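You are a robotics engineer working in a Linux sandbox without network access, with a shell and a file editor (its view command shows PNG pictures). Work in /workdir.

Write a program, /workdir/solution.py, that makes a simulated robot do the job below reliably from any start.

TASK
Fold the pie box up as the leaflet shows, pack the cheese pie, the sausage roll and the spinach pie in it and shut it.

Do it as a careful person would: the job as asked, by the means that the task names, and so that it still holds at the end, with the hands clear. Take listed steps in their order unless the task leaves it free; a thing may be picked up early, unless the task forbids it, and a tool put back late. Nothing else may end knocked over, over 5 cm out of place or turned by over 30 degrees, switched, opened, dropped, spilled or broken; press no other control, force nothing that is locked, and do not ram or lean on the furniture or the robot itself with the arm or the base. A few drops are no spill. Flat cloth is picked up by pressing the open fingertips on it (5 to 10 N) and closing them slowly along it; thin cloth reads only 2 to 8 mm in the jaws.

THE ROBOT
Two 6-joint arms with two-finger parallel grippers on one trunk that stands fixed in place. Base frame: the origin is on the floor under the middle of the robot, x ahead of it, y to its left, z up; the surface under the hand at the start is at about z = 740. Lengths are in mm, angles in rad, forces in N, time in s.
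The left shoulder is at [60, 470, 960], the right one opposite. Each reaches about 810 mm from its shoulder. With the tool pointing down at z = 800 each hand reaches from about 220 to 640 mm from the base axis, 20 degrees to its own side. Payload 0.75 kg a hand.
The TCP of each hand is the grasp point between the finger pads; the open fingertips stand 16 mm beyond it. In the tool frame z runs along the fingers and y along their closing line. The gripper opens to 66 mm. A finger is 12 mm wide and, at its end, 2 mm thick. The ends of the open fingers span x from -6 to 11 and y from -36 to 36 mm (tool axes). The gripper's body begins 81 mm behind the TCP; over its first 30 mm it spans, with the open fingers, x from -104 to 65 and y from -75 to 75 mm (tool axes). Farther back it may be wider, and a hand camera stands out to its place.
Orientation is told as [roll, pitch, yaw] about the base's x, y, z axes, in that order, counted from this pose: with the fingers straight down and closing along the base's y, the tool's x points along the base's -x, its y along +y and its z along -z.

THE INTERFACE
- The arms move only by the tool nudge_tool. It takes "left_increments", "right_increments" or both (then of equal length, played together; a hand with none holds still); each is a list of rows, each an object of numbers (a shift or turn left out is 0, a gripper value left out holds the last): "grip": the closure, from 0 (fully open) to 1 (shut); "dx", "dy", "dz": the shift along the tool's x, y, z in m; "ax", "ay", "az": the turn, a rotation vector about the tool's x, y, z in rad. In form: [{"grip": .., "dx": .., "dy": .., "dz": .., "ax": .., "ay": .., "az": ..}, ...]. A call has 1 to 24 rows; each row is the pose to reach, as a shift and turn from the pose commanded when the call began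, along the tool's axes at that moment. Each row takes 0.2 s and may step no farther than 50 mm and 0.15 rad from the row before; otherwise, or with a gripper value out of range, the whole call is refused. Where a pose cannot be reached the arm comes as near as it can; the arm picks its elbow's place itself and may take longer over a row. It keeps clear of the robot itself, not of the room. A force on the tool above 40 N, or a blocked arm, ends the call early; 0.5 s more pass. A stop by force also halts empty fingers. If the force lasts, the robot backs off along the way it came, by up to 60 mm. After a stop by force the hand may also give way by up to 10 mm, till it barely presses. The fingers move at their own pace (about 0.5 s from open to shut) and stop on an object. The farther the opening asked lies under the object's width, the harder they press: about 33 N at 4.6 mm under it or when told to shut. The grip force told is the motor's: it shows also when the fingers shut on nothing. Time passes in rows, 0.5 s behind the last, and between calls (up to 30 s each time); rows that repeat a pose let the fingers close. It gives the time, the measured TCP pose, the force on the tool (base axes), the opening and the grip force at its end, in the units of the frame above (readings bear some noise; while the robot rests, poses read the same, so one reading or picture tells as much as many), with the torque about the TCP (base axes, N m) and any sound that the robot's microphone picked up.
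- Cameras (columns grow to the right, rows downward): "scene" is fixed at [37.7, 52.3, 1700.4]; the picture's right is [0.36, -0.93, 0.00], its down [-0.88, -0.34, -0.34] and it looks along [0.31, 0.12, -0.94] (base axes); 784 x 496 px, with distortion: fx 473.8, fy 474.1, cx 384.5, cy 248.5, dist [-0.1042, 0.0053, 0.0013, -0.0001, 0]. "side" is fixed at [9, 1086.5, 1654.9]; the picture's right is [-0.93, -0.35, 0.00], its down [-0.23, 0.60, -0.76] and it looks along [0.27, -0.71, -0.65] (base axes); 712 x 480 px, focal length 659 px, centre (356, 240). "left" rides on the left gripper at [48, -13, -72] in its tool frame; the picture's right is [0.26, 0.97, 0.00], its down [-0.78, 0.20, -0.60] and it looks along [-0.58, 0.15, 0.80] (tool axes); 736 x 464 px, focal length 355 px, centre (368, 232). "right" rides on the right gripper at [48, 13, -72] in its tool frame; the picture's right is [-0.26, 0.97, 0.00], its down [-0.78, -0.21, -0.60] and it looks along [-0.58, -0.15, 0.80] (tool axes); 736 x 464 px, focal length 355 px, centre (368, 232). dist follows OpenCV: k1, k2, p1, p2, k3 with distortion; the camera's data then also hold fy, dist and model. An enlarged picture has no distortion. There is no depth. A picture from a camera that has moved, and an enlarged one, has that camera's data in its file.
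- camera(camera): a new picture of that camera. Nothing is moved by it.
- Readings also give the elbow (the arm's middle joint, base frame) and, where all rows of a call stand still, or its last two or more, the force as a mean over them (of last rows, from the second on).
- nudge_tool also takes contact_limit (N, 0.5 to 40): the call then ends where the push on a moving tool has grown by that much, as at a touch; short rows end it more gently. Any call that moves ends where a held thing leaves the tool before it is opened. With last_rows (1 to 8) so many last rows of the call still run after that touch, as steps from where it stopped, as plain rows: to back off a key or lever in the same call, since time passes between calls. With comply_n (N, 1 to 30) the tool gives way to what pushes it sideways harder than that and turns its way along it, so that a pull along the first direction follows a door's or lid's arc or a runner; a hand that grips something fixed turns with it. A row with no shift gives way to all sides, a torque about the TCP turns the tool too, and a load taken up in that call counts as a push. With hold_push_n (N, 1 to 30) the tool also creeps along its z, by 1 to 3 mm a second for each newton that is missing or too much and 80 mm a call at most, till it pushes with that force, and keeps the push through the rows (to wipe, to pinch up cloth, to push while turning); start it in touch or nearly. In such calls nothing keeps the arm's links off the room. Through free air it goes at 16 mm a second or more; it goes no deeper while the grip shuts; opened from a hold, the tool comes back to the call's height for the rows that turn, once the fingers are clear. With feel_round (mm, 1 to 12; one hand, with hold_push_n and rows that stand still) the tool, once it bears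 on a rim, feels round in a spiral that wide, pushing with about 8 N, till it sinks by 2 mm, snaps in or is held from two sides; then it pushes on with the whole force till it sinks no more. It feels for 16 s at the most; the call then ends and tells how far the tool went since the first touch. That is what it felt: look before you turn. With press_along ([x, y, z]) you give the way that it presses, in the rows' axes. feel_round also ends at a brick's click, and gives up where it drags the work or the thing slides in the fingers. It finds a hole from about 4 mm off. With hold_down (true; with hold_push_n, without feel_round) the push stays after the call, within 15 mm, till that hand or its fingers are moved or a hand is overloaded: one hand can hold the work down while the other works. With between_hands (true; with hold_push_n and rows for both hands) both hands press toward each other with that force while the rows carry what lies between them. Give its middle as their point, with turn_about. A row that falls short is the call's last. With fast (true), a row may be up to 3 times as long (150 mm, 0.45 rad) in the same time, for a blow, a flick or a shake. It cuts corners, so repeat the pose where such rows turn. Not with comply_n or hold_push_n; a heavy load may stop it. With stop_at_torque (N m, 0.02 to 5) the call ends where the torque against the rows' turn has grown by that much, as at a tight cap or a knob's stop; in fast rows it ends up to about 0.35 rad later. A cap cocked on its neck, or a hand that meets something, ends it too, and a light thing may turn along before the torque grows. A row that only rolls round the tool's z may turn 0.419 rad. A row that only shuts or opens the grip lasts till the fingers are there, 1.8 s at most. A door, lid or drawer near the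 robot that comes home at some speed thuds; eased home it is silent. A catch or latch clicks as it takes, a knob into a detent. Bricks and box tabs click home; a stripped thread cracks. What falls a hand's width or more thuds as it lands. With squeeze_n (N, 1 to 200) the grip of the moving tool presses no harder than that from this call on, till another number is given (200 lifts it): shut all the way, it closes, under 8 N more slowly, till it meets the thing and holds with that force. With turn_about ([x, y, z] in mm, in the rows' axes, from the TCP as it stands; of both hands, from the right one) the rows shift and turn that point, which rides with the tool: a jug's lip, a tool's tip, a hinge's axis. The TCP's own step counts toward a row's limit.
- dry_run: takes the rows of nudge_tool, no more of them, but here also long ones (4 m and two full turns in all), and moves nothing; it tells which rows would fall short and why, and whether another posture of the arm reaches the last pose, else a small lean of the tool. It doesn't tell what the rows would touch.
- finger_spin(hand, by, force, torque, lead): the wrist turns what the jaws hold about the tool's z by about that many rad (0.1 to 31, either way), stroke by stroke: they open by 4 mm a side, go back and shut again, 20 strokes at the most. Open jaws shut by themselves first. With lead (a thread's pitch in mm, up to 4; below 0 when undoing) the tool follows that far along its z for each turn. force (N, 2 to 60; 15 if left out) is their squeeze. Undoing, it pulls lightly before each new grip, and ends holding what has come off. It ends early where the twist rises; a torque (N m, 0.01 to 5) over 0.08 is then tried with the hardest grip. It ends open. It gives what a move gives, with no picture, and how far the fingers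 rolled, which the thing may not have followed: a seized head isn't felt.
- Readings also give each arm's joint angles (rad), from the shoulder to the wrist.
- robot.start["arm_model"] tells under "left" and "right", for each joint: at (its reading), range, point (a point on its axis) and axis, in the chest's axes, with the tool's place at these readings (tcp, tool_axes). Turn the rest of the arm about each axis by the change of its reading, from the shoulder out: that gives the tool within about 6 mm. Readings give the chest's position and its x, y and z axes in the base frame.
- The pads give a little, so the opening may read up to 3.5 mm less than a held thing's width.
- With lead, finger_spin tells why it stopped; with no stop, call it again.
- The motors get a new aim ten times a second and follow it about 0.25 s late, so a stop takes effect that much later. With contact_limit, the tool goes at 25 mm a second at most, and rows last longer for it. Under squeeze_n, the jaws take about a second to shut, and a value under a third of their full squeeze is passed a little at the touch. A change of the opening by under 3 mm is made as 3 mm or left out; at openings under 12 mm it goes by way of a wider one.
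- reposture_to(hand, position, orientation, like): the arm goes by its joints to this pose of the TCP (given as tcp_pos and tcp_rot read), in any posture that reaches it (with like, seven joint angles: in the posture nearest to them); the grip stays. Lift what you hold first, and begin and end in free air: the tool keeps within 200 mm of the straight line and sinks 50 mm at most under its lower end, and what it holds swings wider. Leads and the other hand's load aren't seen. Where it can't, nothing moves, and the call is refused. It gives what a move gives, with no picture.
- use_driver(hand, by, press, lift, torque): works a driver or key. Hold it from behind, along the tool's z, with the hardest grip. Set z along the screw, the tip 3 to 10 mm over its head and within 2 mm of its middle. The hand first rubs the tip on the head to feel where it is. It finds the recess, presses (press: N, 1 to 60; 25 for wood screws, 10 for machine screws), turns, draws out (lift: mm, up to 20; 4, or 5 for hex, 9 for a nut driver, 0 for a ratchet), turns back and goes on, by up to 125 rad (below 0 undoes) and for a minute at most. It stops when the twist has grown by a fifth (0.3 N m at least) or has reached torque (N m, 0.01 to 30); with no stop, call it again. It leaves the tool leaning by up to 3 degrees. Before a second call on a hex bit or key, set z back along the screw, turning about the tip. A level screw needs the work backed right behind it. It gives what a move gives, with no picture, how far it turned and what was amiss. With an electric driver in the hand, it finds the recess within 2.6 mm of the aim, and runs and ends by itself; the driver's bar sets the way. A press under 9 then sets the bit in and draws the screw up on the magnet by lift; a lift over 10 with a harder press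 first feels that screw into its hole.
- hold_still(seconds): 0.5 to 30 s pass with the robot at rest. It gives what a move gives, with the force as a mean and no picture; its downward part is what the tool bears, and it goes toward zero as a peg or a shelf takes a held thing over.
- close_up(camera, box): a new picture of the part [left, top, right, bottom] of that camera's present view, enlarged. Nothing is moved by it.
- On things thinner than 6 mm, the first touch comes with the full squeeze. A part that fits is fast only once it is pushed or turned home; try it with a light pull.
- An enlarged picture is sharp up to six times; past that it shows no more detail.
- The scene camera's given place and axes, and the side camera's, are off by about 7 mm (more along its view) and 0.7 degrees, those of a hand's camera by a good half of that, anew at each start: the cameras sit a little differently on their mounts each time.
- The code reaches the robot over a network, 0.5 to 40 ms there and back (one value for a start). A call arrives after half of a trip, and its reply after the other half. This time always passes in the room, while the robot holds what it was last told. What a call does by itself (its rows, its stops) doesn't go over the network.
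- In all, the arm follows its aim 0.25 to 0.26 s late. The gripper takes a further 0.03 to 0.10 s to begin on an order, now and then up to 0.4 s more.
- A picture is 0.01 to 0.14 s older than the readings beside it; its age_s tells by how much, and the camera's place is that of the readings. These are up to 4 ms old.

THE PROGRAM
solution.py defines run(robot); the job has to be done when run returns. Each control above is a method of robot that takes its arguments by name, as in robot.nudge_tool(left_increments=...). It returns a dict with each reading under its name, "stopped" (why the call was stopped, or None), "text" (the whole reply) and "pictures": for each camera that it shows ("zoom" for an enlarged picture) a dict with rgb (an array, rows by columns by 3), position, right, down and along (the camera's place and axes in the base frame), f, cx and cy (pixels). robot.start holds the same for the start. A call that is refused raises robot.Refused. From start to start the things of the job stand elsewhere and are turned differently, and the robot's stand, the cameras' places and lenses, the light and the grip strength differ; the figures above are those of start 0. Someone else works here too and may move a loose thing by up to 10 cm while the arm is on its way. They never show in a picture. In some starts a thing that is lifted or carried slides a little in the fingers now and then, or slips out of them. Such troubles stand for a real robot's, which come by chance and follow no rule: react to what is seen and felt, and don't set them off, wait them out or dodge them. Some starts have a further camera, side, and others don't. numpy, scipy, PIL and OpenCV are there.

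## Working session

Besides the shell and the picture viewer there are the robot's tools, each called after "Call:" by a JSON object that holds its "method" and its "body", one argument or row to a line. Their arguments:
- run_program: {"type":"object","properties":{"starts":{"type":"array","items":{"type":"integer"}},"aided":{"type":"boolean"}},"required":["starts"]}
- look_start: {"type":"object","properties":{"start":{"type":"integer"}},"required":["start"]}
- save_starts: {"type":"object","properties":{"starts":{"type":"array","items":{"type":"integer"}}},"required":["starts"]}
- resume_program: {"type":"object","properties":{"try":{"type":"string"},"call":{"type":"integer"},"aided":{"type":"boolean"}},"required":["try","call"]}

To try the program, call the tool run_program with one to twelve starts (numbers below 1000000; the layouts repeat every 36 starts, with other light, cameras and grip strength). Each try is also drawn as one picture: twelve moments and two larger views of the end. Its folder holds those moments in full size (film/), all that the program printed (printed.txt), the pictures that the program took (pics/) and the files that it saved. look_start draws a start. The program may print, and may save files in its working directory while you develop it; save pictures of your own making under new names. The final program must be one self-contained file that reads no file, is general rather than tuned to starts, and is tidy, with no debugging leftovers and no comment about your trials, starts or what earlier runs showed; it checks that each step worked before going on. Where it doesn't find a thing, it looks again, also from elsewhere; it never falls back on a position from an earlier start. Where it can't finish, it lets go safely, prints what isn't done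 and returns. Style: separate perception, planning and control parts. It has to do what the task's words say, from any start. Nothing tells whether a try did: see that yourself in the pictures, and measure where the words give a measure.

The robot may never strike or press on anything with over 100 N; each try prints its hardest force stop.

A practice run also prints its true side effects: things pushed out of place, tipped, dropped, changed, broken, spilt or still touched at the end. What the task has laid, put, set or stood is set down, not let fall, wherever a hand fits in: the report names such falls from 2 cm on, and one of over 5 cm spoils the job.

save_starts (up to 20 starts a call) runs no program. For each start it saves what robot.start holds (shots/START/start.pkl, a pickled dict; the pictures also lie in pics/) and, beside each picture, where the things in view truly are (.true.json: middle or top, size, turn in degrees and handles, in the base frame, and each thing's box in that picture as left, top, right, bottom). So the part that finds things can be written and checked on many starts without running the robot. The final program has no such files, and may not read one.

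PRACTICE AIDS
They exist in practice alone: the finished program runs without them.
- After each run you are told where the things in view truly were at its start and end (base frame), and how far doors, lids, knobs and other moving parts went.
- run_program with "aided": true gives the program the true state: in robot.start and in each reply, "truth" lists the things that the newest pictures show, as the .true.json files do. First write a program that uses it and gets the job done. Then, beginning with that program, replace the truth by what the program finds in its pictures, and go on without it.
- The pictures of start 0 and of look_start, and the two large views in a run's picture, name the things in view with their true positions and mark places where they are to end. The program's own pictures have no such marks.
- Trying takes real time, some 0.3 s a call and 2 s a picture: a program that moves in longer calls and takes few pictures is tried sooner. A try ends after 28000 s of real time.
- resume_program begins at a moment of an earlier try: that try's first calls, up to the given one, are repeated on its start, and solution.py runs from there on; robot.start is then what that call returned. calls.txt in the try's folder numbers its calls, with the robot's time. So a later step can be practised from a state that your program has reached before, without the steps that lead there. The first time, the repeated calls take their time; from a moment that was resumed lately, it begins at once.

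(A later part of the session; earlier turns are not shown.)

Call:
{"method": "run_program", "body": {
  "starts": [93,129,108,117,96,56,58,62],
  "aided": true
}}

```text
start 93: the program ran to its end; ended at 1030 s after 595 calls; force stops 1, the hardest at 40 N; side effects: none; picture: runs/085_start93/film.png
truly, at the start (base frame, mm): pie box middle [425.0, 273.0, 741.0], turned -82.0 degrees; cheese pie middle [377.0, -40.0, 754.0], turned -102.0 degrees; pie box inside top [429.0, 273.0, 742.0], turned -82.0 degrees; sausage roll middle [463.0, -58.0, 755.0], turned -102.0 degrees; spinach pie middle [549.0, -76.0, 754.0], turned -102.0 degrees; pastry tray middle [463.0, -58.0, 744.0], turned -102.0 degrees; pie box right inner wall middle [451.0, 83.0, 741.0], turned to 0.0 degrees (shut 90.0, open 0.0); pie box left outer wall middle [408.0, 394.0, 741.0], turned to -0.0 degrees (shut 90.0, open 0.0); pie box front wall middle [335.0, 260.0, 741.0], turned to 0.0 degrees (shut 90.0, open 0.0); pie box back wall middle [514.0, 285.0, 741.0], turned to -0.0 degrees (shut 90.0, open 0.0); pie box left front ear middle [321.0, 374.0, 741.0], turned to -0.0 degrees (shut 90.0, open 0.0); pie box left wall top middle [403.0, 428.0, 741.0], turned to 0.0 degrees (shut 90.0, open 0.0); pie box left back ear middle [497.0, 398.0, 741.0], turned to 0.0 degrees (shut 90.0, open 0.0); pie box right wall top middle [447.0, 117.0, 741.0], turned to 0.0 degrees (shut 90.0, open 0.0); pie box right front ear middle [353.0, 147.0, 741.0], turned to -0.0 degrees (shut 90.0, open 0.0); pie box left inner wall middle [398.0, 462.0, 741.0], turned to 0.0 degrees (shut 90.0, open 0.0)
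truly, at the end (base frame, mm): pie box middle [383.0, 153.0, 741.0], turned -86.0 degrees; cheese pie middle [367.0, 192.0, 752.0], turned 3.0 degrees; sausage roll middle [425.0, 128.0, 753.0], turned 93.0 degrees; spinach pie middle [367.0, 117.0, 752.0], turned 156.0 degrees; dehumidifier fan middle [580.0, -540.0, 910.0], turned to -0.0 degrees (shut 0.0, open 360.0); pie box left wall top middle [377.0, 241.0, 805.0], turned to 88.6 degrees (shut 90.0, open 0.0); pie box left outer wall middle [376.0, 243.0, 773.0], turned to 89.6 degrees (shut 90.0, open 0.0); pie box left front ear middle [344.0, 239.0, 772.0], turned to 89.5 degrees (shut 90.0, open 0.0); pie box left lid wing middle [377.0, 234.0, 779.0], turned to 91.3 degrees (shut 90.0, open 0.0); pie box left inner wall middle [377.0, 238.0, 774.0], turned to 90.7 degrees (shut 90.0, open 0.0); pie box left back ear middle [409.0, 244.0, 771.0], turned to 89.5 degrees (shut 90.0, open 0.0); pie box lid middle [384.0, 153.0, 803.0], turned to 91.3 degrees (shut 90.0, open 0.0); pie box front wall middle [325.0, 148.0, 773.0], turned to 89.4 degrees (shut 90.0, open 0.0); pie box tuck flap middle [327.0, 148.0, 772.0], turned to 88.3 degrees (shut 90.0, open 0.0); pie box back wall middle [441.0, 157.0, 773.0], turned to 90.8 degrees (shut 90.0, open 0.0)
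truly, parts that move: pie box right inner wall turns from 90 (shut) to 0 (open) degrees: 0 at the start, 0 to 109.5 on the way, 87.7 at the end; pie box left outer wall turns from 90 (shut) to 0 (open) degrees: -0 at the start, -0.1 to 90.4 on the way, 89.6 at the end; pie box front wall turns from 90 (shut) to 0 (open) degrees: 0 at the start, 0 to 143.5 on the way, 89.4 at the end; pie box back wall turns from 90 (shut) to 0 (open) degrees: -0 at the start, -0 to 147.7 on the way, 90.8 at the end; pie box left front ear turns from 90 (shut) to 0 (open) degrees: -0 at the start, -27.3 to 151.6 on the way, 89.5 at the end; pie box left wall top turns from 90 (shut) to 0 (open) degrees: 0 at the start, -0.3 to 101.7 on the way, 88.6 at the end; pie box left back ear turns from 90 (shut) to 0 (open) degrees: 0 at the start, -23.5 to 155 on the way, 89.5 at the end; pie box right wall top turns from 90 (shut) to 0 (open) degrees: 0 at the start, -0.2 to 103.6 on the way, 91.7 at the end
Could not raise the back wall: there is no room for the box
Could not roll and lock the right side: stopped in row 1 (left hand): the force on the tool passed its limit at 40 N (the readings are from after the stop); the commanded pose is now the measured one
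The box is folded, packed and shut.

start 129: the program ran to its end; ended at 977 s after 563 calls; force stops 0; side effects: none; picture: runs/085_start129/film.png
truly, at the start (base frame, mm): pie box middle [425.0, 273.0, 741.0], turned -82.0 degrees; cheese pie middle [377.0, -40.0, 754.0], turned -102.0 degrees; pie box inside top [429.0, 273.0, 742.0], turned -82.0 degrees; sausage roll middle [463.0, -58.0, 755.0], turned -102.0 degrees; spinach pie middle [549.0, -76.0, 754.0], turned -102.0 degrees; pie box front wall middle [335.0, 260.0, 741.0], turned to 0.0 degrees (shut 90.0, open 0.0); pie box right front ear middle [353.0, 147.0, 741.0], turned to -0.0 degrees (shut 90.0, open 0.0); pie box right outer wall middle [442.0, 151.0, 741.0], turned to -0.0 degrees (shut 90.0, open 0.0); pie box right wall top middle [447.0, 117.0, 741.0], turned to 0.0 degrees (shut 90.0, open 0.0); pie box left front ear middle [321.0, 374.0, 741.0], turned to -0.0 degrees (shut 90.0, open 0.0); pie box back wall middle [514.0, 285.0, 741.0], turned to -0.0 degrees (shut 90.0, open 0.0); pie box right inner wall middle [451.0, 83.0, 741.0], turned to 0.0 degrees (shut 90.0, open 0.0); pie box left outer wall middle [408.0, 394.0, 741.0], turned to -0.0 degrees (shut 90.0, open 0.0); pie box right back ear middle [529.0, 172.0, 741.0], turned to 0.0 degrees (shut 90.0, open 0.0); pie box left wall top middle [403.0, 428.0, 741.0], turned to 0.0 degrees (shut 90.0, open 0.0); pie box left back ear middle [497.0, 398.0, 741.0], turned to 0.0 degrees (shut 90.0, open 0.0)
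truly, at the end (base frame, mm): pie box middle [377.0, 153.0, 741.0], turned -85.0 degrees; cheese pie middle [357.0, 186.0, 752.0], turned 5.0 degrees; pie box inside top [381.0, 154.0, 742.0], turned -85.0 degrees; sausage roll middle [418.0, 123.0, 753.0], turned 94.0 degrees; spinach pie middle [366.0, 114.0, 752.0], turned -168.0 degrees; dehumidifier fan middle [580.0, -540.0, 910.0], turned to -0.0 degrees (shut 0.0, open 360.0); pie box left wall top middle [369.0, 242.0, 805.0], turned to 88.1 degrees (shut 90.0, open 0.0); pie box left outer wall middle [369.0, 244.0, 773.0], turned to 89.6 degrees (shut 90.0, open 0.0); pie box left lid wing middle [369.0, 235.0, 779.0], turned to 91.1 degrees (shut 90.0, open 0.0); pie box left front ear middle [336.0, 239.0, 772.0], turned to 89.5 degrees (shut 90.0, open 0.0); pie box left inner wall middle [369.0, 239.0, 774.0], turned to 91.2 degrees (shut 90.0, open 0.0); pie box left back ear middle [401.0, 244.0, 771.0], turned to 89.5 degrees (shut 90.0, open 0.0); pie box lid middle [377.0, 153.0, 803.0], turned to 91.3 degrees (shut 90.0, open 0.0); pie box front wall middle [318.0, 148.0, 773.0], turned to 89.4 degrees (shut 90.0, open 0.0); pie box tuck flap middle [320.0, 148.0, 772.0], turned to 88.3 degrees (shut 90.0, open 0.0); pie box back wall middle [434.0, 158.0, 773.0], turned to 90.8 degrees (shut 90.0, open 0.0)
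truly, parts that move: pie box front wall turns from 90 (shut) to 0 (open) degrees: 0 at the start, 0 to 142.1 on the way, 89.4 at the end; pie box right front ear turns from 90 (shut) to 0 (open) degrees: -0 at the start, -5.1 to 148.1 on the way, 89.5 at the end; pie box right outer wall turns from 90 (shut) to 0 (open) degrees: -0 at the start, -1.6 to 90.4 on the way, 89.6 at the end; pie box right wall top turns from 90 (shut) to 0 (open) degrees: 0 at the start, -0.4 to 101.2 on the way, 89.4 at the end; pie box left front ear turns from 90 (shut) to 0 (open) degrees: -0 at the start, -27.3 to 151.3 on the way, 89.5 at the end; pie box back wall turns from 90 (shut) to 0 (open) degrees: -0 at the start, -0 to 147.1 on the way, 90.8 at the end; pie box right inner wall turns from 90 (shut) to 0 (open) degrees: 0 at the start, 0 to 105.2 on the way, 90 at the end; pie box left outer wall turns from 90 (shut) to 0 (open) degrees: -0 at the start, -0.7 to 90.4 on the way, 89.6 at the end
Could not raise the back wall: there is no room for the box
The box is folded, packed and shut.

start 108: the program ran to its end; ended at 977 s after 553 calls; force stops 0; side effects: none; picture: runs/085_start108/film.png
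truly, at the start (base frame, mm): pie box middle [322.0, 276.0, 741.0], turned -76.0 degrees; cheese pie middle [302.0, -76.0, 754.0], turned -78.0 degrees; pie box inside top [326.0, 277.0, 742.0], turned -76.0 degrees; sausage roll middle [388.0, -57.0, 755.0], turned -78.0 degrees; spinach pie middle [474.0, -39.0, 754.0], turned -78.0 degrees; pastry tray middle [388.0, -57.0, 744.0], turned -78.0 degrees; pie box right inner wall middle [369.0, 91.0, 741.0], turned to 0.0 degrees (shut 90.0, open 0.0); pie box right wall top middle [360.0, 124.0, 741.0], turned to 0.0 degrees (shut 90.0, open 0.0); pie box right outer wall middle [352.0, 157.0, 741.0], turned to -0.0 degrees (shut 90.0, open 0.0); pie box right front ear middle [264.0, 144.0, 741.0], turned to -0.0 degrees (shut 90.0, open 0.0); pie box back wall middle [410.0, 298.0, 741.0], turned to -0.0 degrees (shut 90.0, open 0.0); pie box left back ear middle [380.0, 409.0, 741.0], turned to 0.0 degrees (shut 90.0, open 0.0); pie box lid middle [496.0, 320.0, 741.0], turned to -0.0 degrees (shut 90.0, open 0.0); pie box left lid wing middle [472.0, 424.0, 741.0], turned to 0.0 degrees (shut 90.0, open 0.0); pie box right back ear middle [436.0, 187.0, 741.0], turned to 0.0 degrees (shut 90.0, open 0.0); pie box left outer wall middle [292.0, 396.0, 741.0], turned to -0.0 degrees (shut 90.0, open 0.0)
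truly, at the end (base frame, mm): pie box middle [377.0, 150.0, 741.0], turned -86.0 degrees; cheese pie middle [359.0, 186.0, 752.0], turned 3.0 degrees; pie box inside top [381.0, 151.0, 742.0], turned -86.0 degrees; sausage roll middle [418.0, 121.0, 753.0], turned 94.0 degrees; spinach pie middle [363.0, 111.0, 752.0], turned 67.0 degrees; dehumidifier fan middle [480.0, -540.0, 910.0], turned to -0.0 degrees (shut 0.0, open 360.0); dehumidifier switch middle [352.0, -720.0, 915.0], turned to -0.0 degrees (shut 0.0, open 56.0); pie box left wall top middle [371.0, 239.0, 805.0], turned to 87.6 degrees (shut 90.0, open 0.0); pie box left outer wall middle [371.0, 241.0, 773.0], turned to 89.6 degrees (shut 90.0, open 0.0); pie box left front ear middle [338.0, 237.0, 772.0], turned to 89.5 degrees (shut 90.0, open 0.0); pie box left lid wing middle [371.0, 232.0, 779.0], turned to 92.1 degrees (shut 90.0, open 0.0); pie box left inner wall middle [371.0, 236.0, 774.0], turned to 91.8 degrees (shut 90.0, open 0.0); pie box left back ear middle [403.0, 241.0, 771.0], turned to 89.5 degrees (shut 90.0, open 0.0); pie box lid middle [377.0, 150.0, 803.0], turned to 91.4 degrees (shut 90.0, open 0.0); pie box front wall middle [318.0, 146.0, 773.0], turned to 89.4 degrees (shut 90.0, open 0.0); pie box tuck flap middle [320.0, 147.0, 772.0], turned to 88.2 degrees (shut 90.0, open 0.0)
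truly, parts that move: pie box right inner wall turns from 90 (shut) to 0 (open) degrees: 0 at the start, -0.3 to 104.1 on the way, 89.6 at the end; pie box right wall top turns from 90 (shut) to 0 (open) degrees: 0 at the start, -0.1 to 102.8 on the way, 89.7 at the end; pie box right outer wall turns from 90 (shut) to 0 (open) degrees: -0 at the start, -2.6 to 90.4 on the way, 89.6 at the end; pie box right front ear turns from 90 (shut) to 0 (open) degrees: -0 at the start, -4.7 to 146.3 on the way, 89.5 at the end; pie box back wall turns from 90 (shut) to 0 (open) degrees: -0 at the start, -0 to 147.4 on the way, 90.7 at the end; pie box left back ear turns from 90 (shut) to 0 (open) degrees: 0 at the start, -23.6 to 153.2 on the way, 89.5 at the end; pie box lid turns from 90 (shut) to 0 (open) degrees: -0 at the start, -0.7 to 91.4 on the way, 91.4 at the end; pie box left lid wing turns from 90 (shut) to 0 (open) degrees: 0 at the start, 0 to 155.5 on the way, 92.1 at the end
Could not pack the cheese pie: there is no room for the box
The box is folded, packed and shut.

start 117: the program ran to its end; ended at 1041 s after 608 calls; force stops 0; side effects: none; picture: runs/085_start117/film.png
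truly, at the start (base frame, mm): pie box middle [384.0, 315.0, 741.0], turned -69.0 degrees; cheese pie middle [409.0, -136.0, 754.0], turned -29.0 degrees; pie box inside top [387.0, 316.0, 742.0], turned -69.0 degrees; sausage roll middle [452.0, -59.0, 755.0], turned -29.0 degrees; spinach pie middle [495.0, 18.0, 754.0], turned -29.0 degrees; dehumidifier switch middle [402.0, -670.0, 915.0], turned to -0.0 degrees (shut 0.0, open 56.0); dehumidifier fan middle [530.0, -490.0, 910.0], turned to -0.0 degrees (shut 0.0, open 360.0); pie box left outer wall middle [340.0, 429.0, 741.0], turned to -0.0 degrees (shut 90.0, open 0.0); pie box front wall middle [299.0, 282.0, 741.0], turned to 0.0 degrees (shut 90.0, open 0.0); pie box back wall middle [468.0, 347.0, 741.0], turned to -0.0 degrees (shut 90.0, open 0.0); pie box left front ear middle [260.0, 390.0, 741.0], turned to -0.0 degrees (shut 90.0, open 0.0); pie box left wall top middle [327.0, 461.0, 741.0], turned to 0.0 degrees (shut 90.0, open 0.0); pie box left back ear middle [426.0, 453.0, 741.0], turned to 0.0 degrees (shut 90.0, open 0.0); pie box left inner wall middle [315.0, 493.0, 741.0], turned to 0.0 degrees (shut 90.0, open 0.0); pie box right outer wall middle [428.0, 200.0, 741.0], turned to -0.0 degrees (shut 90.0, open 0.0); pie box right front ear middle [341.0, 176.0, 741.0], turned to -0.0 degrees (shut 90.0, open 0.0)
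truly, at the end (base frame, mm): pie box middle [344.0, 160.0, 741.0], turned -88.0 degrees; cheese pie middle [327.0, 195.0, 752.0], turned -179.0 degrees; pie box inside top [348.0, 160.0, 742.0], turned -88.0 degrees; sausage roll middle [383.0, 131.0, 753.0], turned -90.0 degrees; spinach pie middle [325.0, 122.0, 752.0], turned -26.0 degrees; dehumidifier fan middle [530.0, -490.0, 910.0], turned to -0.0 degrees (shut 0.0, open 360.0); dehumidifier switch middle [402.0, -670.0, 915.0], turned to -0.0 degrees (shut 0.0, open 56.0); pie box left wall top middle [342.0, 249.0, 805.0], turned to 87.8 degrees (shut 90.0, open 0.0); pie box left outer wall middle [342.0, 251.0, 773.0], turned to 89.6 degrees (shut 90.0, open 0.0); pie box left lid wing middle [342.0, 243.0, 779.0], turned to 89.6 degrees (shut 90.0, open 0.0); pie box left inner wall middle [342.0, 246.0, 774.0], turned to 91.5 degrees (shut 90.0, open 0.0); pie box left front ear middle [309.0, 248.0, 772.0], turned to 89.5 degrees (shut 90.0, open 0.0); pie box left back ear middle [374.0, 250.0, 771.0], turned to 89.5 degrees (shut 90.0, open 0.0); pie box lid middle [345.0, 160.0, 803.0], turned to 91.5 degrees (shut 90.0, open 0.0); pie box front wall middle [285.0, 159.0, 773.0], turned to 89.4 degrees (shut 90.0, open 0.0); pie box tuck flap middle [288.0, 159.0, 772.0], turned to 88.1 degrees (shut 90.0, open 0.0)
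truly, parts that move: dehumidifier switch turns from 0 (shut) to 56 (open) degrees: -0 at the start, -0 to -0 on the way, -0 at the end; dehumidifier fan turns from 0 (shut) to 360 (open) degrees: -0 at the start, -0 to -0 on the way, -0 at the end; pie box left outer wall turns from 90 (shut) to 0 (open) degrees: -0 at the start, -0.5 to 90.4 on the way, 89.6 at the end; pie box front wall turns from 90 (shut) to 0 (open) degrees: 0 at the start, 0 to 144 on the way, 89.4 at the end; pie box back wall turns from 90 (shut) to 0 (open) degrees: -0 at the start, -0 to 147.1 on the way, 90.6 at the end; pie box left front ear turns from 90 (shut) to 0 (open) degrees: -0 at the start, -27.4 to 151.1 on the way, 89.5 at the end; pie box left wall top turns from 90 (shut) to 0 (open) degrees: 0 at the start, -0.3 to 102.9 on the way, 87.8 at the end; pie box left back ear turns from 90 (shut) to 0 (open) degrees: 0 at the start, -26 to 156.5 on the way, 89.5 at the end
Could not pack the cheese pie: there is no room for the box
The box is folded, packed and shut.

start 96: the program ran to its end; ended at 1022 s after 601 calls; force stops 0; side effects: none; picture: runs/085_start96/film.png
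truly, at the start (base frame, mm): pie box middle [361.0, 330.0, 741.0], turned -67.0 degrees; cheese pie middle [538.0, 36.0, 754.0], turned 149.0 degrees; pie box inside top [364.0, 331.0, 742.0], turned -67.0 degrees; sausage roll middle [492.0, -39.0, 755.0], turned 149.0 degrees; spinach pie middle [446.0, -114.0, 754.0], turned 149.0 degrees; pastry tray middle [492.0, -39.0, 744.0], turned 149.0 degrees; pie box right inner wall middle [436.0, 154.0, 741.0], turned to 0.0 degrees (shut 90.0, open 0.0); pie box back wall middle [444.0, 366.0, 741.0], turned to -0.0 degrees (shut 90.0, open 0.0); pie box right outer wall middle [409.0, 217.0, 741.0], turned to -0.0 degrees (shut 90.0, open 0.0); pie box right back ear middle [488.0, 260.0, 741.0], turned to 0.0 degrees (shut 90.0, open 0.0); pie box front wall middle [278.0, 294.0, 741.0], turned to 0.0 degrees (shut 90.0, open 0.0); pie box right front ear middle [324.0, 189.0, 741.0], turned to -0.0 degrees (shut 90.0, open 0.0); pie box right wall top middle [423.0, 185.0, 741.0], turned to 0.0 degrees (shut 90.0, open 0.0); pie box left outer wall middle [312.0, 443.0, 741.0], turned to -0.0 degrees (shut 90.0, open 0.0); pie box left back ear middle [397.0, 470.0, 741.0], turned to 0.0 degrees (shut 90.0, open 0.0); pie box lid middle [526.0, 401.0, 741.0], turned to -0.0 degrees (shut 90.0, open 0.0)
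truly, at the end (base frame, mm): pie box middle [367.0, 159.0, 741.0], turned -86.0 degrees; cheese pie middle [351.0, 194.0, 752.0], turned -178.0 degrees; pie box inside top [371.0, 159.0, 742.0], turned -86.0 degrees; sausage roll middle [407.0, 131.0, 753.0], turned 96.0 degrees; spinach pie middle [353.0, 118.0, 752.0], turned -73.0 degrees; dehumidifier fan middle [530.0, -490.0, 910.0], turned to -0.0 degrees (shut 0.0, open 360.0); dehumidifier switch middle [402.0, -670.0, 915.0], turned to -0.0 degrees (shut 0.0, open 56.0); pie box left wall top middle [360.0, 247.0, 805.0], turned to 87.7 degrees (shut 90.0, open 0.0); pie box left outer wall middle [360.0, 249.0, 773.0], turned to 89.6 degrees (shut 90.0, open 0.0); pie box left lid wing middle [361.0, 241.0, 779.0], turned to 90.6 degrees (shut 90.0, open 0.0); pie box left front ear middle [328.0, 244.0, 772.0], turned to 89.5 degrees (shut 90.0, open 0.0); pie box left inner wall middle [361.0, 244.0, 774.0], turned to 91.6 degrees (shut 90.0, open 0.0); pie box left back ear middle [393.0, 249.0, 771.0], turned to 89.5 degrees (shut 90.0, open 0.0); pie box lid middle [367.0, 159.0, 803.0], turned to 91.5 degrees (shut 90.0, open 0.0); pie box front wall middle [308.0, 154.0, 773.0], turned to 89.4 degrees (shut 90.0, open 0.0); pie box tuck flap middle [310.0, 154.0, 772.0], turned to 88.1 degrees (shut 90.0, open 0.0)
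truly, parts that move: pie box right inner wall turns from 90 (shut) to 0 (open) degrees: 0 at the start, 0 to 103.4 on the way, 90.4 at the end; pie box back wall turns from 90 (shut) to 0 (open) degrees: -0 at the start, -0 to 148 on the way, 90.6 at the end; pie box right outer wall turns from 90 (shut) to 0 (open) degrees: -0 at the start, -1.5 to 90.4 on the way, 89.6 at the end; pie box right back ear turns from 90 (shut) to 0 (open) degrees: 0 at the start, -8 to 159.2 on the way, 89.5 at the end; pie box front wall turns from 90 (shut) to 0 (open) degrees: 0 at the start, 0 to 142.4 on the way, 89.4 at the end; pie box right front ear turns from 90 (shut) to 0 (open) degrees: -0 at the start, -5.4 to 147.4 on the way, 89.5 at the end; pie box right wall top turns from 90 (shut) to 0 (open) degrees: 0 at the start, -0.3 to 103.2 on the way, 88.9 at the end; pie box left outer wall turns from 90 (shut) to 0 (open) degrees: -0 at the start, -0.6 to 90.4 on the way, 89.6 at the end
Could not pack the cheese pie: stopped in row 14 (right hand): the held thing left the tool; the commanded pose is now the measured one
The box is folded, packed and shut.

start 56: the program ran to its end; ended at 887 s after 526 calls; force stops 0; side effects: none; picture: runs/085_start56/film.png
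truly, at the start (base frame, mm): pie box middle [380.0, 226.0, 741.0], turned -64.0 degrees; cheese pie middle [300.0, -294.0, 754.0], turned -21.0 degrees; pie box inside top [384.0, 228.0, 742.0], turned -64.0 degrees; sausage roll middle [332.0, -213.0, 755.0], turned -21.0 degrees; spinach pie middle [364.0, -131.0, 754.0], turned -21.0 degrees; pastry tray middle [332.0, -213.0, 744.0], turned -21.0 degrees; pie box front wall middle [300.0, 186.0, 741.0], turned to 0.0 degrees (shut 90.0, open 0.0); pie box right outer wall middle [435.0, 116.0, 741.0], turned to -0.0 degrees (shut 90.0, open 0.0); pie box right front ear middle [352.0, 84.0, 741.0], turned to -0.0 degrees (shut 90.0, open 0.0); pie box back wall middle [462.0, 266.0, 741.0], turned to -0.0 degrees (shut 90.0, open 0.0); pie box right wall top middle [450.0, 85.0, 741.0], turned to 0.0 degrees (shut 90.0, open 0.0); pie box left outer wall middle [326.0, 336.0, 741.0], turned to -0.0 degrees (shut 90.0, open 0.0); pie box right back ear middle [511.0, 163.0, 741.0], turned to 0.0 degrees (shut 90.0, open 0.0); pie box left front ear middle [250.0, 289.0, 741.0], turned to -0.0 degrees (shut 90.0, open 0.0); pie box right inner wall middle [465.0, 55.0, 741.0], turned to 0.0 degrees (shut 90.0, open 0.0); pie box left back ear middle [409.0, 368.0, 741.0], turned to 0.0 degrees (shut 90.0, open 0.0)
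truly, at the end (base frame, mm): pie box middle [374.0, 151.0, 741.0], turned -85.0 degrees; cheese pie middle [356.0, 191.0, 752.0], turned -175.0 degrees; pie box inside top [378.0, 152.0, 742.0], turned -85.0 degrees; sausage roll middle [416.0, 131.0, 753.0], turned -85.0 degrees; spinach pie middle [365.0, 116.0, 752.0], turned 119.0 degrees; dehumidifier fan middle [530.0, -640.0, 910.0], turned to -0.0 degrees (shut 0.0, open 360.0); pie box left wall top middle [366.0, 240.0, 805.0], turned to 89.2 degrees (shut 90.0, open 0.0); pie box left outer wall middle [366.0, 242.0, 773.0], turned to 89.6 degrees (shut 90.0, open 0.0); pie box left lid wing middle [367.0, 232.0, 779.0], turned to 92.6 degrees (shut 90.0, open 0.0); pie box left front ear middle [333.0, 237.0, 772.0], turned to 89.5 degrees (shut 90.0, open 0.0); pie box left inner wall middle [366.0, 237.0, 774.0], turned to 90.2 degrees (shut 90.0, open 0.0); pie box left back ear middle [398.0, 242.0, 771.0], turned to 89.5 degrees (shut 90.0, open 0.0); pastry tray middle [332.0, -213.0, 744.0], turned -21.0 degrees; pie box lid middle [374.0, 151.0, 803.0], turned to 91.5 degrees (shut 90.0, open 0.0); pie box front wall middle [315.0, 146.0, 773.0], turned to 89.4 degrees (shut 90.0, open 0.0); pie box tuck flap middle [318.0, 146.0, 772.0], turned to 88.1 degrees (shut 90.0, open 0.0)
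truly, parts that move: pie box front wall turns from 90 (shut) to 0 (open) degrees: 0 at the start, 0 to 144.6 on the way, 89.4 at the end; pie box right outer wall turns from 90 (shut) to 0 (open) degrees: -0 at the start, -3.2 to 90.4 on the way, 89.6 at the end; pie box right front ear turns from 90 (shut) to 0 (open) degrees: -0 at the start, -7.9 to 155 on the way, 89.5 at the end; pie box back wall turns from 90 (shut) to 0 (open) degrees: -0 at the start, -0 to 148.1 on the way, 90.6 at the end; pie box right wall top turns from 90 (shut) to 0 (open) degrees: 0 at the start, -0.3 to 103.2 on the way, 89.5 at the end; pie box left outer wall turns from 90 (shut) to 0 (open) degrees: -0 at the start, -0.2 to 90.4 on the way, 89.6 at the end; pie box right back ear turns from 90 (shut) to 0 (open) degrees: 0 at the start, -21.4 to 157.5 on the way, 89.5 at the end; pie box left front ear turns from 90 (shut) to 0 (open) degrees: -0 at the start, -27 to 153.9 on the way, 89.5 at the end
The box is folded, packed and shut.

start 58: the program ran to its end; ended at 864 s after 504 calls; force stops 0; side effects: none; picture: runs/085_start58/film.png
truly, at the start (base frame, mm): pie box middle [352.0, 182.0, 741.0], turned -101.0 degrees; cheese pie middle [443.0, -127.0, 754.0], turned -174.0 degrees; pie box inside top [356.0, 181.0, 742.0], turned -101.0 degrees; sausage roll middle [452.0, -215.0, 755.0], turned -174.0 degrees; spinach pie middle [462.0, -302.0, 754.0], turned -174.0 degrees; pie box right outer wall middle [330.0, 61.0, 741.0], turned to -0.0 degrees (shut 90.0, open 0.0); pie box right wall top middle [324.0, 27.0, 741.0], turned to 0.0 degrees (shut 90.0, open 0.0); pie box right front ear middle [244.0, 85.0, 741.0], turned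 to -0.0 degrees (shut 90.0, open 0.0); pie box right back ear middle [419.0, 53.0, 741.0], turned to 0.0 degrees (shut 90.0, open 0.0); pie box right inner wall middle [318.0, -6.0, 741.0], turned to 0.0 degrees (shut 90.0, open 0.0); pie box front wall middle [264.0, 198.0, 741.0], turned to 0.0 degrees (shut 90.0, open 0.0); pie box back wall middle [442.0, 165.0, 741.0], turned to -0.0 degrees (shut 90.0, open 0.0); pie box right lid wing middle [511.0, 44.0, 741.0], turned to 0.0 degrees (shut 90.0, open 0.0); pie box lid middle [529.0, 149.0, 741.0], turned to -0.0 degrees (shut 90.0, open 0.0); pie box left outer wall middle [375.0, 303.0, 741.0], turned to -0.0 degrees (shut 90.0, open 0.0); pie box left front ear middle [286.0, 310.0, 741.0], turned to -0.0 degrees (shut 90.0, open 0.0)
truly, at the end (base frame, mm): pie box middle [368.0, 148.0, 741.0], turned -86.0 degrees; cheese pie middle [354.0, 181.0, 752.0], turned 3.0 degrees; pie box inside top [372.0, 148.0, 742.0], turned -86.0 degrees; sausage roll middle [408.0, 120.0, 753.0], turned 95.0 degrees; spinach pie middle [359.0, 108.0, 752.0], turned -6.0 degrees; dehumidifier fan middle [530.0, -640.0, 910.0], turned to -0.0 degrees (shut 0.0, open 360.0); pie box left wall top middle [361.0, 237.0, 805.0], turned to 89.0 degrees (shut 90.0, open 0.0); pie box left outer wall middle [361.0, 239.0, 773.0], turned to 89.6 degrees (shut 90.0, open 0.0); pie box left lid wing middle [361.0, 230.0, 779.0], turned to 90.7 degrees (shut 90.0, open 0.0); pie box left front ear middle [328.0, 234.0, 772.0], turned to 89.5 degrees (shut 90.0, open 0.0); pie box left inner wall middle [361.0, 234.0, 774.0], turned to 90.4 degrees (shut 90.0, open 0.0); pie box left back ear middle [393.0, 239.0, 771.0], turned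 to 89.5 degrees (shut 90.0, open 0.0); pie box lid middle [368.0, 148.0, 803.0], turned to 91.4 degrees (shut 90.0, open 0.0); pastry tray middle [452.0, -215.0, 744.0], turned -174.0 degrees; pie box front wall middle [309.0, 143.0, 773.0], turned to 89.4 degrees (shut 90.0, open 0.0); pie box tuck flap middle [311.0, 144.0, 772.0], turned to 88.2 degrees (shut 90.0, open 0.0)
truly, parts that move: pie box right outer wall turns from 90 (shut) to 0 (open) degrees: -0 at the start, -4.6 to 90.4 on the way, 89.6 at the end; pie box right wall top turns from 90 (shut) to 0 (open) degrees: 0 at the start, 0 to 102.5 on the way, 89.8 at the end; pie box right front ear turns from 90 (shut) to 0 (open) degrees: -0 at the start, -6.4 to 151.1 on the way, 89.5 at the end; pie box right back ear turns from 90 (shut) to 0 (open) degrees: 0 at the start, -20.8 to 161.8 on the way, 89.5 at the end; pie box right inner wall turns from 90 (shut) to 0 (open) degrees: 0 at the start, 0 to 101.2 on the way, 89.5 at the end; pie box front wall turns from 90 (shut) to 0 (open) degrees: 0 at the start, 0 to 143.8 on the way, 89.4 at the end; pie box back wall turns from 90 (shut) to 0 (open) degrees: -0 at the start, -0 to 147.9 on the way, 90.7 at the end; pie box right lid wing turns from 90 (shut) to 0 (open) degrees: 0 at the start, -0.5 to 156.8 on the way, 93 at the end
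The box is folded, packed and shut.

start 62: the program ran to its end; ended at 934 s after 555 calls; force stops 0; side effects: none; picture: runs/085_start62/film.png
truly, at the start (base frame, mm): pie box middle [338.0, 122.0, 741.0], turned -57.0 degrees; cheese pie middle [304.0, -261.0, 754.0], turned -101.0 degrees; pie box inside top [342.0, 124.0, 742.0], turned -57.0 degrees; sausage roll middle [390.0, -277.0, 755.0], turned -101.0 degrees; spinach pie middle [477.0, -293.0, 754.0], turned -101.0 degrees; pie box front wall middle [263.0, 73.0, 741.0], turned to 0.0 degrees (shut 90.0, open 0.0); pie box right outer wall middle [405.0, 19.0, 741.0], turned to -0.0 degrees (shut 90.0, open 0.0); pie box back wall middle [414.0, 171.0, 741.0], turned to -0.0 degrees (shut 90.0, open 0.0); pastry tray middle [390.0, -277.0, 744.0], turned -101.0 degrees; pie box right front ear middle [326.0, -22.0, 741.0], turned to -0.0 degrees (shut 90.0, open 0.0); pie box right wall top middle [424.0, -10.0, 741.0], turned to 0.0 degrees (shut 90.0, open 0.0); pie box right back ear middle [475.0, 74.0, 741.0], turned to 0.0 degrees (shut 90.0, open 0.0); pie box left outer wall middle [272.0, 226.0, 741.0], turned to -0.0 degrees (shut 90.0, open 0.0); pie box left front ear middle [202.0, 170.0, 741.0], turned to -0.0 degrees (shut 90.0, open 0.0); pie box right inner wall middle [442.0, -38.0, 741.0], turned to 0.0 degrees (shut 90.0, open 0.0); pie box left back ear middle [351.0, 267.0, 741.0], turned to 0.0 degrees (shut 90.0, open 0.0)
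truly, at the end (base frame, mm): pie box middle [379.0, 150.0, 741.0], turned -85.0 degrees; cheese pie middle [359.0, 186.0, 752.0], turned 3.0 degrees; pie box inside top [383.0, 150.0, 742.0], turned -85.0 degrees; sausage roll middle [420.0, 122.0, 753.0], turned 93.0 degrees; spinach pie middle [365.0, 111.0, 752.0], turned 55.0 degrees; pie box left wall top middle [372.0, 238.0, 805.0], turned to 89.3 degrees (shut 90.0, open 0.0); pie box left outer wall middle [372.0, 241.0, 773.0], turned to 89.6 degrees (shut 90.0, open 0.0); pie box left front ear middle [339.0, 235.0, 772.0], turned to 89.5 degrees (shut 90.0, open 0.0); pie box left lid wing middle [372.0, 231.0, 779.0], turned to 92.6 degrees (shut 90.0, open 0.0); pie box left inner wall middle [372.0, 235.0, 774.0], turned to 90.0 degrees (shut 90.0, open 0.0); pastry tray middle [390.0, -277.0, 744.0], turned -101.0 degrees; pie box left back ear middle [404.0, 241.0, 771.0], turned to 89.5 degrees (shut 90.0, open 0.0); dehumidifier fan middle [480.0, -740.0, 910.0], turned to -0.0 degrees (shut 0.0, open 360.0); pie box lid middle [379.0, 150.0, 803.0], turned to 91.3 degrees (shut 90.0, open 0.0); pie box front wall middle [321.0, 145.0, 773.0], turned to 89.4 degrees (shut 90.0, open 0.0); pie box tuck flap middle [323.0, 145.0, 772.0], turned to 88.3 degrees (shut 90.0, open 0.0)
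truly, parts that move: pie box front wall turns from 90 (shut) to 0 (open) degrees: 0 at the start, 0 to 143.4 on the way, 89.4 at the end; pie box right outer wall turns from 90 (shut) to 0 (open) degrees: -0 at the start, -1.1 to 90.4 on the way, 89.6 at the end; pie box back wall turns from 90 (shut) to 0 (open) degrees: -0 at the start, -0 to 147.7 on the way, 90.8 at the end; pie box right front ear turns from 90 (shut) to 0 (open) degrees: -0 at the start, -6.4 to 147.8 on the way, 89.5 at the end; pie box right wall top turns from 90 (shut) to 0 (open) degrees: 0 at the start, -0.4 to 101 on the way, 90 at the end; pie box right back ear turns from 90 (shut) to 0 (open) degrees: 0 at the start, -20.4 to 158.9 on the way, 89.5 at the end; pie box left outer wall turns from 90 (shut) to 0 (open) degrees: -0 at the start, -0.5 to 90.4 on the way, 89.6 at the end; pie box left front ear turns from 90 (shut) to 0 (open) degrees: -0 at the start, -27.4 to 155.6 on the way, 89.5 at the end
The box is folded, packed and shut.
```

```bash
cd /workdir; awk '/== raise the right side/{p=1} /== fold the left back ear/{p=0} p' runs/085_start93/log.txt | cut -c1-230
```

```text
== raise the right side  #213 t384 cpu28 box(393,158,-101) z41 tilt16 FW=89 BW=68 LT=7 LI=6 RFE=91 RBE=93 
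    #214 t390 r[644 58 74] w0 F[-1 2 1] box(393,157,-102) z41 tilt15 FW=89 BW=68 LT=7 LI=7 RFE=91 RBE=93 
    #215 t392 l[-36 -67 42] w1 F[-1 -1 -2] box(377,144,-92) z32 tilt12 FW=90 BW=68 LT=6 LI=5 RFE=91 RBE=93 
  look #217 v2 ag0.90/334 0.6s d[-1 -9 0] r[0 -1 0] 
    #218 t397 r[233 -32 9] w66 F[3 -2 1] box(378,143,-92) z33 tilt13 FW=89 BW=68 LT=6 LI=5 RFE=91 RBE=93 
    #220 t400 r[157 -31 33] w66 F[-0 -0 -4] box(378,143,-92) z33 tilt12 FW=89 BW=68 LT=6 LI=5 RFE=91 RBE=93 RO=8 RT=4 RI=4 
    #221 t401 r[129 -35 55] w66 F[0 0 -3] box(379,143,-92) z33 tilt13 FW=89 BW=68 LT=5 LI=5 RFE=91 RBE=93 RO=27 RT=4 
    #222 t403 r[98 -37 67] w66 F[6 -2 -0] box(379,143,-91) z33 tilt13 FW=89 BW=68 LT=5 LI=5 RFE=91 RBE=93 RO=55 
    #223 t404 r[67 -37 70] w66 F[8 -3 -1] box(379,143,-91) z33 tilt13 FW=89 BW=68 LT=5 LI=5 RFE=91 RBE=93 RO=87 
    #224 t415 box(379,142,-92) z33 tilt13 FW=88 BW=68 LT=5 LI=5 RFE=91 RBE=93 RO=89 
    #225 t416 r[92 -40 69] w66 F[-6 4 -0] box(379,142,-92) z33 tilt13 FW=88 BW=68 LT=5 LI=5 RFE=91 RBE=93 RO=61 
    #226 t417 r[125 -42 73] w66 F[-5 2 -0] box(380,142,-92) z33 tilt13 FW=88 BW=68 LT=5 LI=5 RFE=91 RBE=93 RO=49 
    #227 t420 r[181 -42 115] w66 F[-5 2 1] box(380,142,-92) z33 tilt12 FW=88 BW=68 LT=5 LI=5 RFE=91 RBE=93 RO=49 
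  look #231 v3 ag0.98/587 1.3s d[-1 -9 1] r[-1 -0 0] 
== set the back wall upright  #231 t421 cpu31 box(380,142,-92) z33 tilt12 FW=88 BW=68 LT=5 LI=5 RFE=91 RBE=93 RO=49 
    #233 t428 l[-38 -68 43] w1 F[-4 -2 2] box(382,149,-83) FW=90 BW=68 RFE=91 RBE=93 RO=48 
  look #235 v2 ag0.91/373 0.7s d[-3 -8 2] r[-0 0 0] 
    #236 t430 l[-38 -68 42] w28 F[0 -1 2] box(382,149,-83) FW=86 BW=68 RFE=91 RBE=93 RO=48 
  look #239 v2 ag0.93/424 0.6s d[-3 -8 -0] r[-0 -0 0] 
  look #243 v2 ag0.95/382 0.4s d[-3 -8 0] r[-0 -0 0] 
    #245 t446 l[85 27 43] w1 F[-1 -2 1] box(382,149,-83) FW=86 BW=69 RFE=91 RBE=93 RO=48 
    #247 t448 l[87 12 31] w1 F[1 1 4] box(380,149,-83) FW=85 BW=92 RFE=91 RBE=89 RO=48 
    #249 t450 l[85 12 30] w26 F[0 0 1] box(380,149,-83) FW=85 BW=87 RFE=91 RBE=89 RO=48 
  look #252 v2 ag0.94/436 0.6s d[-3 -8 -0] r[-0 0 0] 
== roll and lock the right side  #252 t451 cpu34 box(380,149,-83) FW=85 BW=87 RFE=91 RBE=89 RO=48 
  look #256 v2 ag0.96/423 0.3s d[-3 -8 -0] r[-0 -0 -0] 
    #258 t465 l[-39 -69 43] w1 F[-2 -1 0] box(380,149,-83) FW=85 BW=86 RFE=91 RBE=89 RO=48 
    #259 t466 l[-39 -68 43] w1 F[-3 -2 3] box(379,148,-83) FW=90 BW=86 RFE=91 RBE=89 RO=48 
    #260 t472 r[285 -33 165] w50 F[3 -3 0] box(380,148,-83) FW=90 BW=86 RFE=91 RBE=89 RO=48 
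    #262 t474 r[179 -34 66] w50 F[3 -2 2] box(380,148,-83) FW=90 BW=86 RFE=91 RBE=89 RO=58 
    #263 t476 r[145 -33 72] w50 F[3 -3 1] box(380,148,-83) FW=90 BW=86 RFE=91 RBE=89 RO=73 
    #264 t478 r[113 -25 80] w56 F[4 -3 0] box(380,148,-83) FW=90 BW=86 RFE=91 RBE=90 RO=90 
    #265 t479 r[75 -19 83] w56 F[5 -4 0] box(382,150,-82) FW=90 BW=86 RFE=91 RBE=91 RO=90 RT=40 RI=12 
    #266 t480 r[64 -17 62] w56 F[6 -4 1] box(382,149,-82) FW=90 BW=86 RFE=91 RBE=91 RO=90 RT=74 RI=12 
    #267 t482 r[68 -13 41] w45 F[5 -2 2] box(382,150,-82) FW=90 BW=86 RFE=91 RBE=91 RO=90 RT=103 RI=16 
    #268 t483 r[75 -13 23] w34 F[6 -5 3] box(383,151,-82) FW=90 BW=86 RFE=90 RBE=90 RO=90 RT=104 RI=46 
    #269 t484 r[75 -14 16] w26 F[1 -1 4] box(384,151,-82) FW=90 BW=86 RFE=90 RBE=90 RO=90 RT=104 RI=55 
    #270 t486 r[86 -13 17] w5 F[9 -6 4] box(385,152,-81) FW=89 BW=86 RFE=90 RBE=90 RO=90 RT=74 RI=107 
    #271 t488 r[85 -11 17] w14 F[2 -1 0] box(385,152,-82) FW=89 BW=86 RFE=90 RBE=90 RO=90 RT=73 RI=106 
    #272 t489 r[85 -11 38] w14 F[-2 1 -3] box(385,151,-82) FW=89 BW=86 RFE=90 RBE=90 RO=90 RT=73 RI=106 
    #273 t490 r[86 -11 39] w6 F[1 -0 2] box(386,152,-82) FW=89 BW=86 RFE=90 RBE=90 RO=90 RT=71 RI=110 stopped in row 1 (left hand): the force on the tool passed its limit at 40 N (the readings
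    #274 t491 r[82 -9 48] w22 F[-7 5 -2] box(386,152,-82) FW=89 BW=86 RFE=89 RBE=89 RO=88 RT=68 RI=80 
    #275 t493 r[82 -30 112] w22 F[-8 5 -1] box(385,152,-82) FW=90 BW=85 RFE=89 RBE=88 RO=52 RT=54 RI=58 
!! roll and lock the right side: stopped in row 1 (left hand): the force on the tool passed its limit at 40 N (the readings are from after the stop); the commanded pose is now the measured one send<jaws<lock_side
    #281 t503 l[-38 -66 44] w28 F[1 -0 -2] box(385,152,-82) FW=86 BW=85 RFE=89 RBE=88 RO=52 RT=54 RI=58 
  look #287 v1 ag0.99/399 0.8s d[-3 -8 -0] r[0 0 -0] RBE+4 
== roll and lock the right side  #287 t511 cpu36 box(385,152,-82) FW=86 BW=85 RFE=89 RBE=88 RO=52 RT=54 RI=58 
  look #290 v2 ag0.93/384 0.4s d[-3 -8 -0] r[-0 0 -0] RBE+4 
    #292 t519 l[-37 -71 43] w1 F[-3 -2 2] box(386,151,-83) FW=85 BW=85 RFE=89 RBE=88 RO=52 RT=54 RI=58 
    #293 t520 l[-37 -68 43] w1 F[-1 -2 2] box(385,152,-82) FW=89 BW=84 RFE=89 RBE=88 RO=52 RT=54 RI=58 
    #294 t526 r[169 -23 97] w40 F[4 -3 0] box(386,152,-82) FW=89 BW=84 RFE=89 RBE=88 RO=51 RT=54 RI=58 
    #297 t530 r[104 -23 58] w53 F[1 0 2] box(386,152,-82) FW=89 BW=84 RFE=89 RBE=88 RO=52 RT=54 RI=58 
    #298 t531 r[80 -21 58] w56 F[4 -3 1] box(387,152,-82) FW=89 BW=84 RFE=89 RBE=88 RO=70 RT=53 RI=58 
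    #299 t532 r[68 -16 59] w56 F[7 -4 1] box(387,153,-82) FW=89 BW=84 RFE=89 RBE=89 RO=85 RT=53 RI=58 
    #300 t534 r[71 -11 40] w45 F[6 -4 2] box(387,153,-82) FW=89 BW=85 RFE=89 RBE=89 RO=85 RT=56 RI=72 
    #301 t535 r[76 -9 22] w33 F[6 -4 1] box(388,153,-82) FW=89 BW=85 RFE=89 RBE=89 RO=88 RT=73 RI=80 
    #302 t536 r[77 -10 14] w26 F[-1 -0 2] box(388,153,-82) FW=89 BW=85 RFE=90 RBE=89 RO=89 RT=77 RI=84 
    #303 t538 r[86 -9 14] w5 F[6 -4 2] box(390,154,-82) FW=89 BW=85 RFE=90 RBE=90 RO=90 RT=78 RI=103 
    #304 t540 r[86 -9 14] w14 F[2 -1 -0] box(390,154,-82) FW=89 BW=85 RFE=90 RBE=90 RO=90 RT=79 RI=100 
    #306 t543 r[86 -7 43] w6 F[-7 6 1] box(389,154,-82) FW=89 BW=85 RFE=90 RBE=90 RO=90 RT=81 RI=100 
    #307 t545 r[86 -12 29] w7 F[-5 3 8] box(388,151,-82) FW=89 BW=86 RFE=90 RBE=90 RO=90 RT=92 RI=89  heard: click, click
    #308 t546 r[86 -14 25] w14 F[-1 1 -3] box(388,151,-82) FW=89 BW=87 RFE=90 RBE=90 RO=90 RT=92 RI=89 
  look #313 v3 ag0.93/325 0.5s d[-3 -9 0] r[-1 0 -0] 
```

```bash
cd /workdir; awk '/== pack the cheese/{p=1} /== pack the saus/{p=0} p' runs/085_start96/log.txt | cut -c1-200 | tail -62; for s in 93 129 108 117 96; do grep -h "^==" runs/085_start$s/log.txt | grep -i "room\|tray" | cut -c1-100; done
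```

```text
== pack the cheese pie  #378 t642 cpu41 box(380,155,-72) FW=89 BW=88 
    #379 pk w28 F[-2 -5 1] in tool [94 68 76] z14 yaw149 tilt0 [93 5 32] 
    #379 t644 r[93 5 32] w28 F[4 -4 1] box(380,155,-72) FW=89 BW=88 
    #380 pk w28 F[4 8 -2] in tool [92 69 149] z14 yaw149 tilt0 [93 -23 98] 
    #381 pk w28 F[4 2 1] in tool [-347 333 252] z14 yaw149 tilt0 [538 -174 267] 
    #381 t654 r[538 -174 267] w28 F[-0 4 1] box(380,155,-72) FW=89 BW=89 
    #382 pk w28 F[4 0 1] in tool [-221 489 271] z14 yaw149 tilt0 [562 -241 274] 
  look #385 v2 ag0.91/321 0.3s d[5 2 0] r[0 -0 -1] 
    #387 t659 l[-83 6 43] w5 F[-2 -1 2] box(381,155,-72) FW=89 BW=89 
    #388 t665 l[-84 0 45] w5 F[-1 6 3] box(333,90,-2) FW=89 BW=89 
  look #391 v2 ag0.89/262 0.4s d[3 -3 1] r[0 -0 -1] 
  look #395 v1 ag0.96/255 0.2s d[3 -4 0] r[-0 -0 -1] 
    #397 pk w38 F[1 0 2] in tool [-46 228 50] z14 yaw149 tilt0 [51 -221 48] 
    #398 pk w38 F[1 1 2] in tool [-45 229 8] z14 yaw149 tilt0 [51 -221 5] 
    #399 pk w0 F[2 0 5] in tool [-45 229 8] z14 yaw149 tilt0 [51 -221 5] 
    #400 pk w0 F[3 3 -2] in tool [-40 301 7] z14 yaw149 tilt0 [22 -288 5] 
    #401 pk w38 F[3 3 -3] in tool [-39 301 8] z14 yaw149 tilt0 [23 -288 5] 
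    #402 pk w38 F[-2 -0 -3] in tool [-39 302 48] z14 yaw149 tilt0 [21 -290 46] 
    #403 pk w38 F[3 1 1] in tool [-218 486 270] z14 yaw149 tilt0 [10 -540 273] 
    #405 pk w38 F[1 1 1] in tool [-47 229 47] z14 yaw149 tilt0 [50 -221 45] 
    #406 pk w38 F[2 0 1] in tool [-47 229 8] z14 yaw149 tilt0 [50 -221 5] 
    #407 pk w0 F[0 0 3] in tool [-47 230 7] z14 yaw149 tilt0 [49 -222 5] 
    #408 pk w0 F[3 4 -2] in tool [-37 298 4] z14 yaw149 tilt0 [25 -286 2] 
    #409 pk w38 F[2 2 -2] in tool [-37 298 4] z14 yaw149 tilt0 [25 -286 2] 
    #410 pk w38 F[-0 -1 -3] in tool [-37 301 45] z14 yaw149 tilt0 [23 -288 44] 
    #411 pk w38 F[3 1 0] in tool [-213 487 268] z14 yaw149 tilt0 [14 -541 270] 
    #413 pk w38 F[1 0 2] in tool [-49 226 48] z14 yaw149 tilt0 [49 -217 45] 
    #414 pk w38 F[1 1 2] in tool [-49 229 7] z14 yaw149 tilt0 [48 -219 5] 
    #415 pk w2 F[0 1 1] in tool [-49 229 6] z14 yaw149 tilt0 [47 -219 3] 
    #416 pk w0 F[-1 -2 0] in tool [-43 240 5] z14 yaw150 tilt0 [28 -278 4] 
    #416 t715 r[28 -278 4] w0 F[-1 -2 0] box(333,90,-2) FW=89 BW=89 stopped in row 14 (right hand): the held thing left the tool; the commanded pose is now th
!! pack the cheese pie: stopped in row 14 (right hand): the held thing left the tool; the commanded pose is now the measured one send<glide<leave_tray<move_tray<get_at<pick_up<pack
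    #417 pk w26 F[-4 -5 1] in tool [-43 243 6] z14 yaw150 tilt0 [31 -278 5] 
    #418 pk w26 F[-0 0 -2] in tool [-43 242 46] z14 yaw150 tilt0 [30 -276 48] 
    #420 pk w26 F[3 1 2] in tool [-200 449 273] z14 yaw150 tilt0 [9 -545 273] 
  look #421 v1 ag0.98/282 0.2s d[3 -4 0] r[-0 -0 -1] 
== pack the cheese pie  #421 t721 cpu49 box(333,90,-2) FW=89 BW=89 
    #423 pk w66 F[-7 -7 -1] in tool [-5 9 73] z14 yaw150 tilt0 [189 -94 72] 
  spot #424 ch [1 -5] -2
    #425 pk w66 F[5 5 0] in tool [-7 12 70] z14 yaw150 tilt0 [192 -92 69] 
    #426 pk w66 F[-2 -4 2] in tool [-3 2 37] z14 yaw150 tilt0 [191 -93 35] 
  spot #427 ch [0 -5] -1
    #428 pk w66 F[-7 -8 1] in tool [-2 -0 36] z14 yaw150 tilt0 [189 -94 33] 
    #429 pk w66 F[3 1 1] in tool [-1 -4 18] z14 yaw150 tilt0 [189 -93 16] 
    #430 pk w66 F[2 2 1] in tool [-0 -4 18] z14 yaw150 tilt0 [189 -93 15] 
    #431 pk w50 F[4 4 1] in tool [1 -5 12] z14 yaw150 tilt2 [188 -94 9] 
    #432 pk w50 F[2 0 -2] in tool [-0 -3 12] z109 yaw150 tilt3 [190 -94 104] 
    #433 pk w50 F[7 11 0] in tool [8 3 13] z183 yaw-18 tilt25 [55 -35 179] 
    #434 pk w50 F[1 -0 1] in tool [6 -3 13] z112 yaw-93 tilt5 [-23 -12 108] ch[-26 -8 112]/89/5
  look #436 v2 ag0.85/346 0.3s d[2 -3 0] r[0 -0 -1] 
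    #437 pk w50 F[1 2 1] in tool [7 -2 13] z43 yaw-93 tilt4 [-33 -18 39] ch[-35 -13 43]/89/4
    #438 pk w50 F[0 2 1] in tool [7 -2 13] z20 yaw-93 tilt4 [-33 -18 16] ch[-35 -13 20]/89/4
    #439 pk w58 F[1 3 1] in tool [5 -1 20] z12 yaw-93 tilt0 [-33 -17 16] ch[-35 -13 12]/89/0
    #440 pk w58 F[1 2 2] in tool [5 -1 20] z12 yaw-93 tilt0 [-33 -17 16] ch[-35 -13 12]/89/0
    #441 pk w58 F[-5 -9 -0] in tool [-15 4 104] z12 yaw-94 tilt0 [-26 -8 101] ch[-37 -14 12]/88/0
    #442 pk w66 F[2 5 -2] in tool [-35 -37 131] z12 yaw-94 tilt0 [0 -66 121] ch[-37 -14 12]/88/0
  look #444 v2 ag0.99/408 0.3s d[2 -4 0] r[-0 -0 -1] 
  spot #445 ch [1 2] -0
  packed ch[-37 -14 12]/88/0
== make room for the box  #39 t80 cpu12 box(425,273,-82)  
== put the tray back  #478 t810 cpu53 box(381,60,-11) FW=89 BW=89 ch[-40 -14 12]/89/0 sa[27 39 13]/-
== make room for the box  #39 t80 cpu12 box(425,273,-82)  
== put the tray back  #446 t757 cpu50 box(364,60,-3) FW=89 BW=89 ch[-35 -20 12]/-90/0 sa[32 35 13]/-
== make room for the box  #341 t609 cpu41 box(409,153,-72) FW=90 BW=89 
== put the tray back  #436 t753 cpu50 box(355,74,-3) FW=90 BW=89 ch[-36 -17 12]/89/0 sa[33 39 13]/-3
== make room for the box  #394 t678 cpu69 box(362,145,-81) FW=89 BW=89 
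== put the tray back  #491 t824 cpu82 box(338,82,-11) FW=89 BW=89 ch[-35 -16 12]/89/0 sa[30 38 13]/-
```

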